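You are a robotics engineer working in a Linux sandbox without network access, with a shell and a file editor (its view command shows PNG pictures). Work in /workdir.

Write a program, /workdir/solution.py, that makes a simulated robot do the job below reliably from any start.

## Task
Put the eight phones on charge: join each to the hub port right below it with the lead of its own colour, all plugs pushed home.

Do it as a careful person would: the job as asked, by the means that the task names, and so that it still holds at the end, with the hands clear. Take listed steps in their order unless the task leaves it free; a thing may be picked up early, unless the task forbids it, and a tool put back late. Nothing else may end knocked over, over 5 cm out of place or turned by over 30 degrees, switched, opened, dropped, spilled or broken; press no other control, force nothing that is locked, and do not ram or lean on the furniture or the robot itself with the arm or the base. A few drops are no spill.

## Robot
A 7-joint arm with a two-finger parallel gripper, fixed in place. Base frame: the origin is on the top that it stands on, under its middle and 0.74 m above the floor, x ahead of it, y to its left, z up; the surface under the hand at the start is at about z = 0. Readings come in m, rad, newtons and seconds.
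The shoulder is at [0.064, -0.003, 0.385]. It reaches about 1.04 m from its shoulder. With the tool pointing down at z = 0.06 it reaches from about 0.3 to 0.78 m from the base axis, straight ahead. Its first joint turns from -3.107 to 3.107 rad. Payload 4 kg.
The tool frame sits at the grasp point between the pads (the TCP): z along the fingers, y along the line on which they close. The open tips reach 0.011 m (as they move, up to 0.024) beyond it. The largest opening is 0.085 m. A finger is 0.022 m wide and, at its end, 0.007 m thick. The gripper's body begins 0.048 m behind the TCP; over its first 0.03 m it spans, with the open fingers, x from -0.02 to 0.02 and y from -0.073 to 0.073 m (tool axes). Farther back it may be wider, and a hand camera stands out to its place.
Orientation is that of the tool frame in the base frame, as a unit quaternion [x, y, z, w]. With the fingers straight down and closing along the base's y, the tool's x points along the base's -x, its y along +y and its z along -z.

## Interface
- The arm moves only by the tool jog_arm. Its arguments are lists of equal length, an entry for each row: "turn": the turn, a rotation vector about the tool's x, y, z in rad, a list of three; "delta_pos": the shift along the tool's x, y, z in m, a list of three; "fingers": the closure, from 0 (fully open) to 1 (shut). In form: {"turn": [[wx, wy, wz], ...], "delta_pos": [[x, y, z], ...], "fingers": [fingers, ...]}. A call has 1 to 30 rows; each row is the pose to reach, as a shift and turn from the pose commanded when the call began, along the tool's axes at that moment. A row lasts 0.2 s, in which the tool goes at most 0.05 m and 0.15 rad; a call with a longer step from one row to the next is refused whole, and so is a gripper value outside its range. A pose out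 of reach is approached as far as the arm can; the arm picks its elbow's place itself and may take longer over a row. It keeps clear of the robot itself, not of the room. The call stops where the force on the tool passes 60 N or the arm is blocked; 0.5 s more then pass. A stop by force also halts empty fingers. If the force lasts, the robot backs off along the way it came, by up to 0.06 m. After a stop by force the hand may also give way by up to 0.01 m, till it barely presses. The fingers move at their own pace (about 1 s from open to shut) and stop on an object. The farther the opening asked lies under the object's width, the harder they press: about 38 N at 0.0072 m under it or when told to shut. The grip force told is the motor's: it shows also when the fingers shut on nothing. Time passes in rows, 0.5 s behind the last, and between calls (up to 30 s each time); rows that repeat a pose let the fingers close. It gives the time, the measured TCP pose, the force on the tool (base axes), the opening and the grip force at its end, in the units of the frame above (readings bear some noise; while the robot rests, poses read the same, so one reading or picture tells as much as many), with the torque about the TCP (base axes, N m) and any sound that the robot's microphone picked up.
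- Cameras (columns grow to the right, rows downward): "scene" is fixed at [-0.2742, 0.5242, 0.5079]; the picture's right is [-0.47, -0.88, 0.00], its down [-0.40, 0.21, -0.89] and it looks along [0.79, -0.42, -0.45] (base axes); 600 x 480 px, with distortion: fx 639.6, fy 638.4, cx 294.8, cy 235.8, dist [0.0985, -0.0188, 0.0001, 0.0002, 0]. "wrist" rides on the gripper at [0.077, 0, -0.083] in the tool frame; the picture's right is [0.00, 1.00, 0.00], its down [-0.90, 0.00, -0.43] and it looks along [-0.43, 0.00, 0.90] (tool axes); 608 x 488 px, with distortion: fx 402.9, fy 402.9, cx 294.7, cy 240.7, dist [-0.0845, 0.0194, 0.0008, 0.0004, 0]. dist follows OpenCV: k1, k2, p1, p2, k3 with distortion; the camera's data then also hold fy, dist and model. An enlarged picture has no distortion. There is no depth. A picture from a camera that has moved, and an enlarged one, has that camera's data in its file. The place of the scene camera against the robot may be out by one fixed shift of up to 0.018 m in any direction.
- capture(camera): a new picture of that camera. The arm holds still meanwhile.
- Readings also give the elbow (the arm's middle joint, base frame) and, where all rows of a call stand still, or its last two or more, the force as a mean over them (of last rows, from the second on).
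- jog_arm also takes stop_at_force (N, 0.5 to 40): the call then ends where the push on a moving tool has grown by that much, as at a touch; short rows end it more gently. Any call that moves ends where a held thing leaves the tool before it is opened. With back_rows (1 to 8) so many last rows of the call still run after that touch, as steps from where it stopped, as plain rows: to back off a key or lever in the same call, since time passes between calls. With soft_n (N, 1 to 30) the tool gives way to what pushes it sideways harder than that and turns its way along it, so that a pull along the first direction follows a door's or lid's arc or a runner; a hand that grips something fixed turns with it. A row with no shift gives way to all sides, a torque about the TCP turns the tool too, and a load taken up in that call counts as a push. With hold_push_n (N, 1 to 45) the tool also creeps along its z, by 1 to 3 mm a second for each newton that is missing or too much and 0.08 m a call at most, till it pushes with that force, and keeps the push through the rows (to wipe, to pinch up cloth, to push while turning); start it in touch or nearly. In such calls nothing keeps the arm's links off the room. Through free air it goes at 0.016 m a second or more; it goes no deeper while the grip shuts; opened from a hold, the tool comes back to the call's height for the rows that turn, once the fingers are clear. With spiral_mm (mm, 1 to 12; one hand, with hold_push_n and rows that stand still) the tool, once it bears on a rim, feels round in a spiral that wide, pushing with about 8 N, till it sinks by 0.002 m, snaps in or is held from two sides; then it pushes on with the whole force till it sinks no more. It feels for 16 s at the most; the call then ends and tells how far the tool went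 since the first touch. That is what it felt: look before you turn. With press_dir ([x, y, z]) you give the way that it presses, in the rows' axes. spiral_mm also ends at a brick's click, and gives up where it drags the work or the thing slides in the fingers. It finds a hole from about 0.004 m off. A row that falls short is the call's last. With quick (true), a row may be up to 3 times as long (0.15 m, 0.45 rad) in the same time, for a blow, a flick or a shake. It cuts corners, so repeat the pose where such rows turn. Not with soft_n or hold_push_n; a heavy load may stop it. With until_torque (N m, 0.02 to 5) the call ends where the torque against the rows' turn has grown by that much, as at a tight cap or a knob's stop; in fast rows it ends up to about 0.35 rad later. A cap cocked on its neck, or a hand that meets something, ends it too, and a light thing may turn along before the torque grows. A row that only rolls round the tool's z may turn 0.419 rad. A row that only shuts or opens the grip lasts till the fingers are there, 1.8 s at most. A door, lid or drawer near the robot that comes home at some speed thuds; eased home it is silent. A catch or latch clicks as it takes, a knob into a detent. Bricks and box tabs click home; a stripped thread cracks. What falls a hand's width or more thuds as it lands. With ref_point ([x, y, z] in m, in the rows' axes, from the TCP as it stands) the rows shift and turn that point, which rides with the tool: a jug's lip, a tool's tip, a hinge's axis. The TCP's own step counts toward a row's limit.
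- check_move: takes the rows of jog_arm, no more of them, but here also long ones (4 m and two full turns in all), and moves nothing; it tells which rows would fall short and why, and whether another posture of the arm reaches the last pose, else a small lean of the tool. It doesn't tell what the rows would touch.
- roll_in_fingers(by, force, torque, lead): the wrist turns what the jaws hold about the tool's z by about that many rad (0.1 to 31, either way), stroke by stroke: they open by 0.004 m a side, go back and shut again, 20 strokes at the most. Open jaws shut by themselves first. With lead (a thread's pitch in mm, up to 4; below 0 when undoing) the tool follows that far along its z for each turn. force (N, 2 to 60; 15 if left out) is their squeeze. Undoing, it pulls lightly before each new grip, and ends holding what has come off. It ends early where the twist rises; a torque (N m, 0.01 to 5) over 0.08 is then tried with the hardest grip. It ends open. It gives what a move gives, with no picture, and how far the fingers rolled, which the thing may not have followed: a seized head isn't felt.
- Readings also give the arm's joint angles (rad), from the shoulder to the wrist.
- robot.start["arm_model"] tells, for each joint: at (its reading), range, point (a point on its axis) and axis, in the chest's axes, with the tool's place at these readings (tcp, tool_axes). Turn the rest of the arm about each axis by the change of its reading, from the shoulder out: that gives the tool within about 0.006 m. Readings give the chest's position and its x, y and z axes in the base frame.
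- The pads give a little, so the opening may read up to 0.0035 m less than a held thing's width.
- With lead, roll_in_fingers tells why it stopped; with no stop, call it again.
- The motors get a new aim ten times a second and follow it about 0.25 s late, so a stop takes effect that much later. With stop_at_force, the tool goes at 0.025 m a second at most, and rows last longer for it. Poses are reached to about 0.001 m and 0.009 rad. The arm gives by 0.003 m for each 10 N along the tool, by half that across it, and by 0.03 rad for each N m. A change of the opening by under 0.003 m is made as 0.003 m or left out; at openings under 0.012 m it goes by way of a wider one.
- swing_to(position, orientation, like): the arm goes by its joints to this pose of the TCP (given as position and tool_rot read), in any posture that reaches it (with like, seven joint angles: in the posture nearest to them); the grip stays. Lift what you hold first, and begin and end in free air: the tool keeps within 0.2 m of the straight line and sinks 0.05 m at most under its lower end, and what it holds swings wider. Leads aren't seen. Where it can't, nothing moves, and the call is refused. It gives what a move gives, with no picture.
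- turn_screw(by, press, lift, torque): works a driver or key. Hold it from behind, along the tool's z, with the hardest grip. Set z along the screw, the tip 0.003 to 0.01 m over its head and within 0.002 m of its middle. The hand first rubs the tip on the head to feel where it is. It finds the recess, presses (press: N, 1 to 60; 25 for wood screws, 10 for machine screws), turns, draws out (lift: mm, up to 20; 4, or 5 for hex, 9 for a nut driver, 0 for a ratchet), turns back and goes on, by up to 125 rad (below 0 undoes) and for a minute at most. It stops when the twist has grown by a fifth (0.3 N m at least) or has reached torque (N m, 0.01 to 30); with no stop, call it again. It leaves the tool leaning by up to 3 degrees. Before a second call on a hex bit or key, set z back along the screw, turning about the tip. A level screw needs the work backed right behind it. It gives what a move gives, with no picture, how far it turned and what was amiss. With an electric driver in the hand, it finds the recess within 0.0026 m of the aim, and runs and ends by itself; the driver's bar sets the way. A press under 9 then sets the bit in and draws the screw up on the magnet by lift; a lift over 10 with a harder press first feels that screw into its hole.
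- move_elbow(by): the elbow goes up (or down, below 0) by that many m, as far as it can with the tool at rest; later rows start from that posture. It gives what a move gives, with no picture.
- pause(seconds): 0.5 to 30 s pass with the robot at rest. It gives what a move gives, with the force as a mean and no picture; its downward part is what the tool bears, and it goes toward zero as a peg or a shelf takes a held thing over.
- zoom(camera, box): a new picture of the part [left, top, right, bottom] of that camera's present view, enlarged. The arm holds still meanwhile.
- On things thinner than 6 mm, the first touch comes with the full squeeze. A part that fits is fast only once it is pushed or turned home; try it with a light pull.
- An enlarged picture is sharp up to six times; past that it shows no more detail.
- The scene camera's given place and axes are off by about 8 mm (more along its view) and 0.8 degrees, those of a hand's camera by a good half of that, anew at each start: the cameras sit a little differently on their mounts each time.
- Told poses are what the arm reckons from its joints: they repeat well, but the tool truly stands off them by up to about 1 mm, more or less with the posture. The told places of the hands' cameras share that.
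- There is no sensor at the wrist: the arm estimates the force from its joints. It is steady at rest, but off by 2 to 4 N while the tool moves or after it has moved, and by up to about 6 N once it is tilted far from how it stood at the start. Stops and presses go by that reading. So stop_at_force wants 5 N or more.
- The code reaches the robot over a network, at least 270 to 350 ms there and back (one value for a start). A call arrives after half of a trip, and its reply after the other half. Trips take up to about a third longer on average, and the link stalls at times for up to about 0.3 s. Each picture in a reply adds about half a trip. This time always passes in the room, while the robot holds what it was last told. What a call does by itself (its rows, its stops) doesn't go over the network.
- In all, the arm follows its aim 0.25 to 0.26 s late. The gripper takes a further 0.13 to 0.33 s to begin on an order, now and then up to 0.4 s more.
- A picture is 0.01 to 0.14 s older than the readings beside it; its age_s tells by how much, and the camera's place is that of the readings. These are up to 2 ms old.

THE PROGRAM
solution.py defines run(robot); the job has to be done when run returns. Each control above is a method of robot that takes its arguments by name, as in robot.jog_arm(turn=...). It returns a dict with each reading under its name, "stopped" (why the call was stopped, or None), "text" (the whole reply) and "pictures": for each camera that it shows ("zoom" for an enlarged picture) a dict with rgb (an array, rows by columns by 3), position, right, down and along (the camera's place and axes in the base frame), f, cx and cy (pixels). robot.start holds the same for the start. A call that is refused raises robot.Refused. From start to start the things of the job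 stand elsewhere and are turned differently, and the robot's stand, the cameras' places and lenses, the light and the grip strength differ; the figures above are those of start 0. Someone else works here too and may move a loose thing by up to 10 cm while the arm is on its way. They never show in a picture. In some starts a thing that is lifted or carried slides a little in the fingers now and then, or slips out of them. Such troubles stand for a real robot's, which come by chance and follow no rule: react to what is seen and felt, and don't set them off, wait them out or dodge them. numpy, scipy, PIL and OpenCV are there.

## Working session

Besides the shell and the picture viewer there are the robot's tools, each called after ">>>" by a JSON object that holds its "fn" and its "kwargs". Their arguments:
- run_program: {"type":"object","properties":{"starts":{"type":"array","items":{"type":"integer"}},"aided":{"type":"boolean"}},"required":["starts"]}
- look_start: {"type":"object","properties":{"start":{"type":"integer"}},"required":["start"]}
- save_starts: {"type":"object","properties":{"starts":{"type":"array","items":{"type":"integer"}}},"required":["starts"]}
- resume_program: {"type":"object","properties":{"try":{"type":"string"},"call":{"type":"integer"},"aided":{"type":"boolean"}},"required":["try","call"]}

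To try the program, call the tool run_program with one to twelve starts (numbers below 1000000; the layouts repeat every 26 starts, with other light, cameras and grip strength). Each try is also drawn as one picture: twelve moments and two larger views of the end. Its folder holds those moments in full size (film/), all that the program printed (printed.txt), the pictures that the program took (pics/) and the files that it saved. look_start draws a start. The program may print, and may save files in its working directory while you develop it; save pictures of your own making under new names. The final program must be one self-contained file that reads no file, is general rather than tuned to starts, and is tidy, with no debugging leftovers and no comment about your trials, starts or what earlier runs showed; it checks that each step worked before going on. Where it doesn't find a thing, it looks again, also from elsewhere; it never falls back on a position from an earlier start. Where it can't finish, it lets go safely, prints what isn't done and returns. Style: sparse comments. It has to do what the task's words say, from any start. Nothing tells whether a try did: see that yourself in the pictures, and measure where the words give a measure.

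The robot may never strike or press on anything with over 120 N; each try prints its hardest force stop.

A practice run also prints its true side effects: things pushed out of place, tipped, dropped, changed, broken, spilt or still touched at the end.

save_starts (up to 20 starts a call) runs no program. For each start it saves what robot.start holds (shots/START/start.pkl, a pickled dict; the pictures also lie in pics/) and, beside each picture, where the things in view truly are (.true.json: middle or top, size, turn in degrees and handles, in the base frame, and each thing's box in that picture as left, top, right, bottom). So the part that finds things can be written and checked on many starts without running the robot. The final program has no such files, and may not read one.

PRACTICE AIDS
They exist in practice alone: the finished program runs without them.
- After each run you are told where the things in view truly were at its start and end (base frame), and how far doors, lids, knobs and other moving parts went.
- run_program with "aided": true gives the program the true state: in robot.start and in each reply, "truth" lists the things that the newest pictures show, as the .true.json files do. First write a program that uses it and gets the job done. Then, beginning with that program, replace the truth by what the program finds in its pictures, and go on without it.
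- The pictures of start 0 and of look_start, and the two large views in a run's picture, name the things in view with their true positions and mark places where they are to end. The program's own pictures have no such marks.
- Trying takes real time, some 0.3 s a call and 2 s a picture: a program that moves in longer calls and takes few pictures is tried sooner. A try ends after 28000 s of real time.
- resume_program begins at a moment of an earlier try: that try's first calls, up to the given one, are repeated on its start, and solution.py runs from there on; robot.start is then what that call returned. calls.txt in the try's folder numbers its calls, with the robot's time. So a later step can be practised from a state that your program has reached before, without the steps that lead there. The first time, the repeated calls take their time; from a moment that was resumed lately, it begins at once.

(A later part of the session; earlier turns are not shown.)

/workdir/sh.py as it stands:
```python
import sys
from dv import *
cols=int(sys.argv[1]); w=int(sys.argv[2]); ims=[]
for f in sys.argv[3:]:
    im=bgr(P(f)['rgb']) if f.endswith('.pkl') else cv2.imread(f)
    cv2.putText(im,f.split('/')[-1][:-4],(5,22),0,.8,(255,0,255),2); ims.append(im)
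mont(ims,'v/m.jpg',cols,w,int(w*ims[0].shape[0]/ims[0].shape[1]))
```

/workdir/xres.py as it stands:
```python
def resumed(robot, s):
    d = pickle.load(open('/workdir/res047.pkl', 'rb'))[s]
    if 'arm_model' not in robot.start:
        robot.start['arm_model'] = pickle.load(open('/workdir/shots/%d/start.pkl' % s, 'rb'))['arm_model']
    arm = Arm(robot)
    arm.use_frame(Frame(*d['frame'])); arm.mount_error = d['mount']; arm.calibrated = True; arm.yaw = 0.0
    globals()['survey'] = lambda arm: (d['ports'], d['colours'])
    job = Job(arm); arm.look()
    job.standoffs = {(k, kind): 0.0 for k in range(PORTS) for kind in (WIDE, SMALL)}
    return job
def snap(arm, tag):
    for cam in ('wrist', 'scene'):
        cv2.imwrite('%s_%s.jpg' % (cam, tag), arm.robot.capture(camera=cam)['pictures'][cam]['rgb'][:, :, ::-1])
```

>>> {"fn": "resume_program", "kwargs": {"try": "058_start376", "call": 852, "aided": false}}

```text
start 376: the program ran to its end; ended at 1529 s after 44 calls; force stops 0; side effects: none; picture: runs/059_start376/film.png
truly, at the start (base frame, m): red charging lead middle [0.36, 0.151, 0.002]; wide red plug middle [0.341, 0.22, 0.004], turned 2.0 degrees; small red plug middle [0.375, 0.22, 0.004], turned 2.0 degrees; yellow charging lead middle [0.551, 0.177, 0.002]; wide yellow plug middle [0.546, 0.25, 0.004], turned -10.0 degrees; small yellow plug middle [0.579, 0.243, 0.004], turned -10.0 degrees; blue charging lead middle [0.263, 0.136, 0.002]; wide blue plug middle [0.268, 0.208, 0.004], turned -18.0 degrees; small blue plug middle [0.3, 0.196, 0.004], turned -18.0 degrees; white charging lead middle [0.404, 0.234, 0.002]; wide white plug middle [0.361, 0.293, 0.004], turned 23.0 degrees; small white plug middle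 [0.393, 0.305, 0.004], turned 23.0 degrees; green charging lead middle [0.696, 0.237, 0.002]; wide green plug middle [0.682, 0.308, 0.004], turned -2.0 degrees; small green plug middle [0.716, 0.305, 0.004], turned -2.0 degrees; purple charging lead middle [0.758, 0.216, 0.002]
truly, at the end (base frame, m): red charging lead middle [0.32, 0.32, 0.047]; wide red plug middle [0.297, 0.342, 0.032], turned 0.0 degrees; small red plug middle [0.297, 0.395, 0.079], turned 0.0 degrees; yellow charging lead middle [0.387, 0.324, 0.045]; wide yellow plug middle [0.363, 0.342, 0.032], turned 0.0 degrees; small yellow plug middle [0.363, 0.395, 0.079], turned 0.0 degrees; blue charging lead middle [0.455, 0.327, 0.046]; wide blue plug middle [0.429, 0.342, 0.032], turned 0.0 degrees; small blue plug middle [0.429, 0.395, 0.079], turned 0.0 degrees; white charging lead middle [0.505, 0.25, 0.011]; wide white plug middle [0.495, 0.342, 0.032], turned 0.0 degrees; small white plug middle [0.545, 0.269, 0.006], turned -79.0 degrees; green charging lead middle [0.697, -0.029, 0.01]; wide green plug middle [0.655, -0.024, 0.004], turned 40.0 degrees; small green plug middle [0.664, 0.058, 0.005], turned 2.0 degrees; purple charging lead middle [0.758, 0.216, 0.002]
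```

```bash
cd /workdir && R=$(ls -d runs/*_start376 | tail -1); echo $R; cat $R/log.txt | cut -c1-150 | head -60; python3 sh.py 6 266 $(ls $R/p0*.pkl | head -24)
```

```text
runs/059_start376
[6|4] side True
[6|4] side 0.7371
[8|5] close 3 small [ 0.0488 -0.0852  0.0061] yaw 20 pitch 14 score 0.54 
[8|5] EV edge 0.9433
[12|7] side True
[12|7] side 0.6963
[14|8] close 3 small [ 0.0304 -0.0914  0.0062] yaw 20 pitch 15 score 0.53 
[14|8] EV edge 0.9499
[18|10] side True
[18|10] side 0.7846
[20|11] close 3 small [ 0.0517 -0.0797  0.004 ] yaw 17 pitch 2 score 0.62 
[20|11] EV edge 0.9669
[20|11] SETBACK the plug does not show clearly
[27|14] side True
[27|14] side 0.7826
[29|15] close 3 small [ 0.0501 -0.0815  0.0042] yaw 17 pitch 4 score 0.61 
[29|15] EV edge 0.9651
[33|17] side True
[33|17] side 0.7023
[35|18] close 3 small [ 0.0286 -0.0894  0.0062] yaw 19 pitch 15 score 0.52 
[35|18] EV edge 0.9462
[39|20] side True
[39|20] side 0.7619
[41|21] close 3 small [ 0.0504 -0.0784  0.0041] yaw 16 pitch 3 score 0.63 
[41|21] EV edge 0.9727
[41|21] SETBACK the plug does not show clearly
```

View /workdir/v/m.jpg

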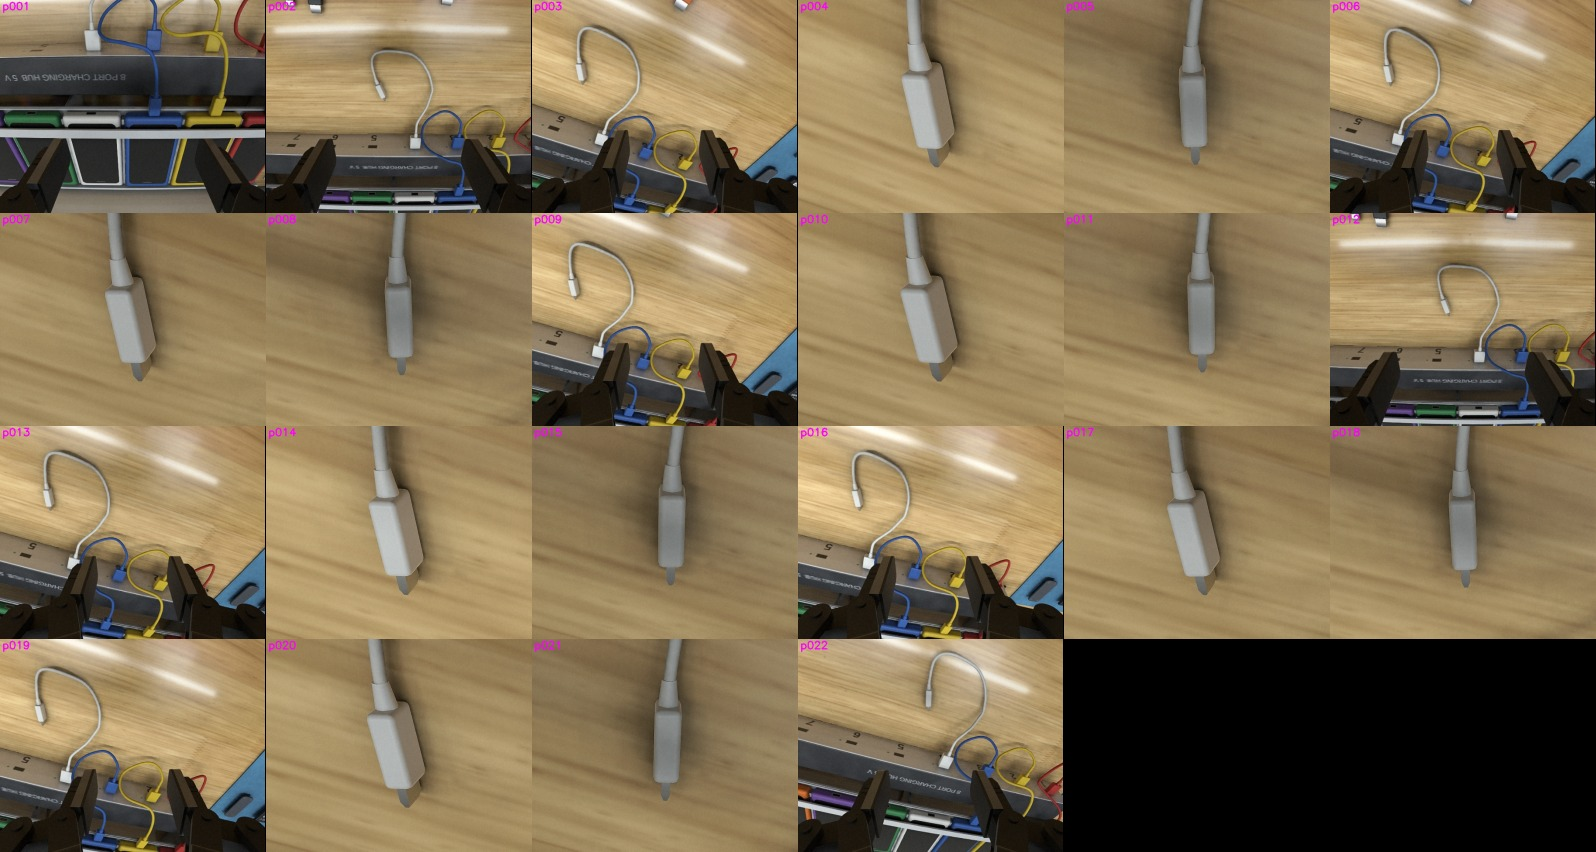

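```bash
cd /workdir && cp keep/final054.py solution.py && wc -l solution.py src/*.py && ls
```

```text
  1643 solution.py
   302 src/a_base.py
   234 src/b_bench.py
   440 src/c_leads.py
   329 src/d_hand.py
    52 src/dev.py
   390 src/e_job.py
  3390 total
bs.sh
build.py
cal0.pkl
cal0.py
chk.py
cols.pkl
dg.sh
dv.py
e1.py
ed.py
fin.py
fits.pkl
geo.py
keep
lg.py
lg2.sh
lp.py
lx.sh
m1.py
m2.py
m3.py
m4.py
m5.py
m6.py
mont.py
mp.py
p.py
pics
ps.py
pz.sh
recal.py
res047.pkl
runs
sh.py
shots
show.py
sm.py
sm2.py
sm3.py
solution.py
spv.py
src
st.py
start0
t1.py
t10.py
t11.py
t12.py
t13.py
t14.py
t15.py
t16.py
t17.py
t18.py
t19.py
t2.py
t20.py
t21.py
t22.py
t23.py
t24.py
t25.py
t26.py
t27.py
t28.py
t29.py
t3.py
t30.py
t4.py
t40.py
t41.py
t42.py
t43.py
t44.pkl
t44.py
t45.py
t46.pkl
t46.py
t47.py
t48.pkl
t48.py
t49.py
t5.py
t50.py
t51.py
t52.py
t6.py
t7.py
t8.py
t9.py
v
why.py
x0.py
x10.py
x11.py
x12.py
x13.py
x14.py
x15.py
x16.py
x17.py
x18.py
x19.py
x20.py
x31.py
x7.py
x8.py
x9.py
xlib.py
xres.py
```

```bash
cd /workdir && cat src/d_hand.py
```

```text
# Taking, laying down and plugging in

SLACK = 0.007
TILTS = np.arange(-0.5, 0.66, 0.05)
TURNS = sorted(np.arange(-9, 10) * 0.05, key=abs)
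DOWNWARD = np.array([[0.0, 0.0, 0.06], [0.0, 0.0, 0.018]])
SIDEWAYS = np.array([[0.035, 0.0, 0.06], [0.035, 0.0, 0.02], [0.03, 0.0, 0.0105], [0.02, 0.0, 0.0105],
                     [0.01, 0.0, 0.0105], [0.0, 0.0, 0.0105], [0.0, 0.0, 0.0105]])
INSIDE_LOOP = np.array([[0.016, -0.026, 0.06], [0.016, -0.026, 0.0125], [0.008, -0.026, 0.0105],
                        [0.0, -0.02, 0.0105], [0.0, -0.01, 0.0105], [0.0, 0.0, 0.0105], [0.0, 0.0, 0.0105]])
BRUSH_PATH = np.array([[0.0, -0.03, 0.0], [0.028, -0.03, 0.0], [0.028, -0.004, 0.0], [-0.006, -0.004, 0.0]])
LAY_PATH = np.array([[0.015, -0.01, 0.22], [0.015, -0.01, 0.16], [0.015, -0.04, 0.14],
                     [0.015, -0.12, 0.07], [0.015, -0.1, 0.02], [0.0, 0.0, 0.0]])


def seat(kind, port):
    return Plug(kind, port - BODY / 2 * Y)


def grip_point(plug, tilt):
    """Where the TCP stands when the very tips of the pads hold the plug by its sides."""
    rise = FINGER_HALF * np.sin(tilt)
    tip = [0, max(rise, 0) - 0.0083, 0.001 + abs(rise) - plug.kind.height / 2]
    return plug.centre + plug_axes(plug) @ (tip - TIP_SHUT * tool_axes(0, tilt)[:, 2])


def obstacles(plugged):
    """Points on the hub, on the rack and round the plugs in their ports, with what lies under them."""
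    section = [(-0.002, 0.01), (-0.002, 0.049), (0.053, 0.049), (0.053, 0.1), (0.12, 0.11)]
    points = [grid([-0.045, y, z], 0.01 * X, 0, 56, 1)[0] for start, end in zip(section, section[1:])
              for y, z in np.linspace(start, end, 8)]
    for plug in plugged:
        for side in (-1, 1):
            corner = plug.centre + [side * (plug.kind.width / 2 + 0.002), -0.024, 0.005]
            points.append(grid(corner, 0.008 * Y, -0.009 * Z, 5, 4).reshape(-1, 3))
    return np.vstack(points)


def collides(plug, tilt, points):
    """Whether the hand or its camera would touch any of the points while it grips the plug."""
    x, y, z = ((points - grip_point(plug, tilt)) @ tool_axes(plug.yaw, tilt - plug.pitch)).T
    jaw = (plug.kind.width + SLACK) / 2
    levels = [-0.08, -0.048, -0.025, -0.012, 0.004, 0.024]
    depth = np.interp(z, levels, [0.035, 0.02, 0.015, 0.012, 0.011, 0.011], right=0)
    width = np.interp(z, levels, [0.068, 0.06, jaw + 0.036, jaw + 0.018, jaw + 0.012, jaw + 0.008])
    camera = (z < -0.06) & (np.abs(x - 0.05) < 0.05) & (np.abs(y) < 0.045)
    return bool((camera | ((np.abs(x) < depth) & (np.abs(y) < width))).any())


class Hand:
    def __init__(self, arm, palette):
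        self.arm, self.palette = arm, palette
        self.held, self.tilt, self.offset, self.in_loop = None, 0.0, np.zeros(3), False
        self.obstacles = obstacles([])

    def strain(self, plug, tilt):
        return self.arm.stretch(grip_point(plug, tilt), tool_axes(plug.yaw, tilt - plug.pitch))

    def can_hold(self, plug, tilt):
        return self.strain(plug, tilt) < 0.015 and not collides(plug, tilt, self.obstacles)

    def best_tilt(self, *plugs):
        """The most comfortable tilt at which the hand can hold every one of these, or None."""
        def discomfort(tilt):
            return abs(tilt - 0.15) + 12 * sum(max(self.strain(plug, tilt) + 0.025, 0) for plug in plugs)

        return next((tilt for tilt in sorted(TILTS, key=discomfort)
                     if all(self.can_hold(plug, tilt) for plug in plugs)), None)

    def within_grasp(self, plug, goal):
        """The plug, turned as little as the arm's reach demands of the closing pads; or None."""
        turned = (plug._replace(yaw=plug.yaw + turn) for turn in TURNS)
        return next((plug for plug in turned if self.best_tilt(plug, goal) is not None), None)

    def tilt_for(self, *plugs):
        tilt = self.best_tilt(*plugs)
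        if tilt is None:
            raise Setback('the hand cannot get at it')
        return tilt

    def pose(self, centre, yaw=0.0):
        """The tool's pose that puts the held thing there, level."""
        return centre - tool_axes(yaw, self.tilt) @ self.offset, self.arm.wound(yaw, centre), self.tilt

    def rise(self, height, **options):
        arm = self.arm
        if arm.aim[2] < height - 0.005:
            arm.travel((np.append(arm.aim[:2], height), arm.yaw, arm.tilt), **options)

    def go(self, spot, yaw, tilt):
        """Move the empty hand, high above everything if it has far to go."""
        arm = self.arm
        if np.linalg.norm((arm.aim - spot)[:2]) > 0.12 or abs(arm.yaw - yaw) > 0.6:
            self.rise(0.15)
            arm.travel((np.append(spot[:2], max(spot[2], 0.15)), yaw, tilt), (spot, yaw, tilt))
        else:
            arm.travel((spot, yaw, tilt))

    def hover(self, plug, tilt):
        """Stand over a plug, so that the camera sees it from behind."""
        yaw = self.arm.wound(plug.yaw, plug.centre)
        self.go(plug.centre + 0.115 * Z + (0.018 - 0.07 * tilt) * heading(yaw), yaw, tilt)

    def take(self, k, plug, goal, sweeps=(1, -1)):
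        """Measure a loose plug from beside and behind, and grip it as its goal requires."""
        arm = self.arm
        arm.set_opening(0.05)
        yaw = arm.wound(plug.yaw, plug.centre)
        beside = min((plug.centre + 0.135 * Z + side * leftward(yaw) for side in (-0.1, 0.1)),
                     key=lambda spot: max(arm.stretch(spot, tool_axes(yaw, 0.15)), -0.02) + 0.01 * spot[1])
        self.go(beside, yaw, 0.15)
        seen = find_plug(arm.look(), self.palette, k, plug.kind, plug.centre, 0.015) or plug
        closeups = [Closeup(arm.zoom(seen.centre), self.palette, k)]
        note('side', seen is not plug)
        plug = max((fit_pose(closeups, guess._replace(yaw=guess.yaw + turn))
                    for guess in (seen, plug) for turn in (0, np.pi)), key=lambda fit: fit.score)
        note('side', plug.score)
        if plug.score < 0.68:
            raise Setback('the plug is no longer there')
        target = self.within_grasp(plug, goal) or plug
        self.hover(target, self.tilt_for(target, goal))
        closeups.append(Closeup(arm.zoom(plug.centre), self.palette, k))
        plug = fit_pose(closeups, plug)
        note('close', k, plug.kind.name, plug.centre - k * PITCH * X, 'yaw %.0f pitch %.0f score %.2f' % (np.degrees(plug.yaw), np.degrees(plug.pitch), plug.score), check(arm, k, plug))
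        if plug.score < 0.74:
            standing = fit_pose(closeups, plug._replace(kind=on_edge(plug.kind)))
            note('EV edge', standing.score)
            if standing.score < 0.8 or not sweeps:
                raise Setback('the plug does not show clearly')
            way = sweeps[0] * leftward(standing.yaw)
            self.topple(standing, way)
            return self.take(k, plug._replace(centre=standing.centre + 0.008 * way), goal, sweeps[1:])
        target = self.within_grasp(plug, goal) or plug
        note('turn', target.yaw - plug.yaw)
        # Pads that turn a plug as they close also squeeze it forward.
        turn = abs(target.yaw - plug.yaw)
        squeezed = target._replace(centre=target.centre + 0.007 * turn * heading(target.yaw))
        if self.grip(squeezed, self.tilt_for(target, goal), wider=0.015 * turn) > 0.002:
            raise Setback('a finger has landed on something')
        return target

    def topple(self, plug, way):
        """Tip over a plug that stands on its edge, with a sweep of the shut fingertips."""
        arm, tilt = self.arm, self.tilt_for(plug)
        point = grip_point(plug, tilt) + 0.01 * heading(plug.yaw) + plug.kind.width * Z
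        path = np.array([[-0.016, 0.03], [-0.016, 0.0], [0.012, 0.0], [0.012, 0.03]]) @ [way, Z]
        arm.set_opening(0)
        arm.travel(*[(point + offset, arm.wound(plug.yaw, plug.centre), tilt) for offset in path], step=0.008)

    def take_cord(self, k, cord, lead, *goals, wider=0.0):
        tilt = self.tilt_for(cord, *goals)
        self.arm.set_opening(0.05)
        self.hover(cord, tilt)
        shift = find_shift(self.arm.look(), self.palette, k, lead)
        if shift is None:
            raise Setback('the lead is no longer there')
        self.grip(cord._replace(centre=cord.centre + shift), tilt, wider=wider)

    def take_from_port(self, plug, approach):
        tilt = self.tilt_for(plug)
        self.arm.set_opening(0.05)
        self.hover(plug, tilt)
        self.in_loop = approach is INSIDE_LOOP
        self.grip(plug, tilt, shift=-0.003 * Y - 0.004 * Z, approach=approach)

    def grip(self, plug, tilt, shift=0.0, wider=0.0, approach=DOWNWARD):
        """Close the fingers on a plug or cable. Returns how far the hand was deflected."""
        arm = self.arm
        point = grip_point(plug, tilt) + shift
        attitude = arm.wound(plug.yaw, plug.centre), tilt - plug.pitch
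        arm.set_opening(max(plug.kind.width + SLACK, 0.013) + wider)
        arm.travel(*[(point + offset, *attitude) for offset in approach], step=0.02)
        arm.travel((point, *attitude), step=0.005, stop_at_force=12)
        if np.linalg.norm(arm.position - point) > 0.003:
            raise Setback('the hand did not get there')
        arm.set_opening(0)
        arm.move(arm.aim, hold=3, loaded=True)
        note('grip', plug.kind.name, arm.width, 'tilt %.2f strain %.3f' % (tilt, self.strain(plug, tilt)), arm.force, (arm.position - point) * 1000, np.round(arm.reading['joint angles'], 1))
        if plug.kind is not CORD and abs(arm.width - plug.kind.width) > 0.0015:
            raise Setback('the plug is not square in the fingers')
        self.held, self.tilt = plug.kind, arm.tilt + plug.pitch
        self.offset = (plug.centre - arm.position) @ arm.axes * [1, 0, 1]
        return np.linalg.norm(arm.position - point)

    def open_slightly(self):
        arm = self.arm
        arm.set_opening(max(arm.width + SLACK, 0.013))
        arm.move(arm.aim, hold=3, loaded=True)
        arm.resync()

    def release(self):
        arm, self.held = self.arm, None
        self.open_slightly()
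        if self.in_loop:
            # Rising at once would hook the cable that crosses over the plug.
            arm.move(arm.aim + [0.0, -0.028, 0.008], step=0.012)
        self.in_loop = False
        arm.move(np.append(arm.aim[:2], max(arm.aim[2] + 0.04, 0.13)), step=0.02)

    def set_down(self):
        arm = self.arm
        tips = TIP_SHUT * np.cos(self.tilt) + FINGER_HALF * abs(np.sin(self.tilt))
        floor = floor_at(arm.position + arm.axes @ self.offset)
        height = floor + max(self.pose(self.held.height / 2 * Z)[0][2], tips) + 0.001
        arm.move(np.append(arm.aim[:2], height), step=0.006, stop_at_force=8, loaded=True)
        self.release()

    def let_go(self, spot=None):
        """Put down whatever is still held; a plug goes to the spot if that is near."""
        arm = self.arm
        if self.held is None or arm.width < 0.0005 or 'left the tool' in (arm.reading['stopped'] or ''):
            return self.release()
        if spot and self.held is not CORD and np.linalg.norm((arm.aim - spot.origin)[:2]) < 0.17:
            there, yaw, tilt = self.pose(spot.origin + 0.02 * Z, spot.yaw)
            x, y, z = arm.aim
            back = np.array([x, min(y - 0.015, there[1] + 0.03), max(z, there[2] - 0.01)])
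            arm.follow([(back, arm.aim_axes), (there, tool_axes(yaw, tilt))],
                       step=0.01, stop_at_force=20, loaded=True)
        self.set_down()

    def pull_out(self):
        """Draw the held plug just clear of its port, and away from the neighbour's loop."""
        arm, self.in_loop = self.arm, False
        out = arm.position - (self.held.nose + 0.008) * Y
        arm.travel((out, 0.0, self.tilt), (out + 0.015 * X, 0.0, self.tilt), step=0.005, stop_at_force=25)

    def carry(self, centre, yaw):
        """Bring a hanging lead to a place, keeping well back from the hub on the way."""
        arm = self.arm
        goal, yaw, tilt = self.pose(centre, yaw)
        back = [np.array([x, min(y, -0.13), z]) for x, y, z in (arm.aim, goal)]
        arm.travel((back[0], arm.yaw, tilt), (back[1], yaw, tilt), (goal, yaw, tilt), step=0.03)

    def lay_at_hub(self, goal):
        """Let the lead hang from its wide plug, then lay it down as a U on the way to the port."""
        first, *rest = goal.centre - 0.025 * Y + LAY_PATH
        self.rise(0.27, step=0.025)
        self.carry(first, 0.0)
        self.arm.travel(*map(self.pose, rest), step=0.015)

    def lift_to_port(self, plug, goal):
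        """Bring a plug that lies nearby to the front of its port."""
        front = goal.centre - 0.028 * Y + 0.002 * Z
        x, y, z = plug.centre
        y = min(y - 0.005, front[1])
        self.arm.travel(self.pose([x, y, z + 0.025], plug.yaw),
                        self.pose([0.8 * x + 0.2 * front[0], y, front[2]], plug.yaw / 2),
                        self.pose(front), step=0.015)

    def drag(self, cord, shift, turn=0.0):
        self.arm.travel(*[self.pose(cord.centre + 0.008 * Z + share * shift, cord.yaw + share ** 2 * turn)
                          for share in (0, 0.5, 1)], step=0.015)
        self.set_down()

    def move_by_bend(self, spot):
        """Let a lead hang from its bend, and lay it down with the bend at the spot."""
        yaw = spot.yaw + np.pi / 2
        self.rise(0.2, step=0.02)
        self.carry(spot.out([0, 0.12, 0.18]), yaw)
        path = ([0, 0.12, 0.14], [0, 0.08, 0.115], [0, 0.02, 0.06], [0, 0, 0.02])
        self.arm.travel(*[self.pose(spot.out(point), yaw) for point in path], step=0.015)
        self.set_down()

    def push(self, home, regrip=True):
        """Push the held plug straight at its port, ever harder; True if it went in."""
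        arm, nose = self.arm, self.held.nose
        rest, snapped, short = arm.force, False, (home - arm.position)[1]
        for force in (5, 9, 13, 17, 21, 25, 28):
            aim = home - np.clip(short - 0.002, 0, nose - 0.002) * Y + arm.give(force * Y)
            if not arm.move(aim, step=0.003, hold=1, loaded=True):
                raise Setback(arm.reading['stopped'])
            snapped |= 'snap' in arm.reading['text']
            push, short = (rest - arm.force)[1], (home - arm.position)[1]
            note('  push', force, round(push, 1), round(short * 1000, 1), snapped, np.round((arm.position - home)[::2] * 1000, 1), np.round((rest - arm.force)[::2], 1))
            if (push > 10 and short > nose - 0.0016) or (push > 18 and short < -0.0005) or short < -0.004:
                break
        arm.move(arm.position, step=0.004, hold=1, loaded=True)
        if snapped or 'snap' in arm.reading['text']:
            return True
        if short < 0.002 and regrip:
            if not self.holds_fast():
                raise Setback('the plug has shifted in the fingers')
            self.shift_grip(home - 0.0035 * Y - 0.003 * Z)
            self.push(home - 0.003 * Z, regrip=False)
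        return short < 0.002

    def shift_grip(self, point):
        """Take a fresh hold of a plug that has stuck in its port and slid between the fingers."""
        arm = self.arm
        note('EV regrip')
        self.open_slightly()
        arm.travel((point, 0.0, self.tilt), step=0.004, hold=1)
        arm.set_opening(0)
        arm.move(arm.aim, hold=3, loaded=True)

    def holds_fast(self):
        """Whether the held plug withstands a light pull."""
        arm, start = self.arm, self.arm.position
        pull = arm.give(-6 * Y)
        arm.move(start + pull, step=0.003, hold=2, loaded=True)
        followed = (arm.position - start)[1] / pull[1]
        note('EV pull', followed)
        arm.move(start, step=0.003, hold=1, loaded=True)
        return followed < 0.6

    def insert(self, goal):
        """Sight the port past the held plug and plug it in; after a miss, feel all round."""
        arm, nose = self.arm, self.held.nose
        home = self.pose(goal.centre)[0]
        aside = 0.5 * (arm.outlook().origin - arm.position)[0]
        arm.travel((home + [aside, -nose - 0.012, -0.004], 0.0, self.tilt), step=0.006, hold=1)
        port = find_port(arm.zoom(mouth(goal)), mouth(goal), goal.kind.opening, 0.004)
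        note('sight', None if port is None else np.round((port - mouth(goal)) * 1000, 1), self.tilt)
        if port is not None:
            home += port - mouth(goal)
        else:
            # The last lead's loop may hang over the port: brush it aside.
            arm.travel(*[(point, 0.0, self.tilt) for point in home - nose * Y + BRUSH_PATH], step=0.008)
        for offset in (0 * Z, Z, -Z, X, -X):
            front = home + 0.0025 * offset - (nose + 0.004) * Y
            for _ in range(2):
                arm.travel((front, 0.0, self.tilt), step=0.006, hold=1)
            note('before', check(arm, None, Plug(self.held, arm.position + arm.axes @ self.offset), look=True))
            if self.push(home + 0.0025 * offset):
                return True
            arm.move(front, step=0.004, loaded=True)
        return False
```

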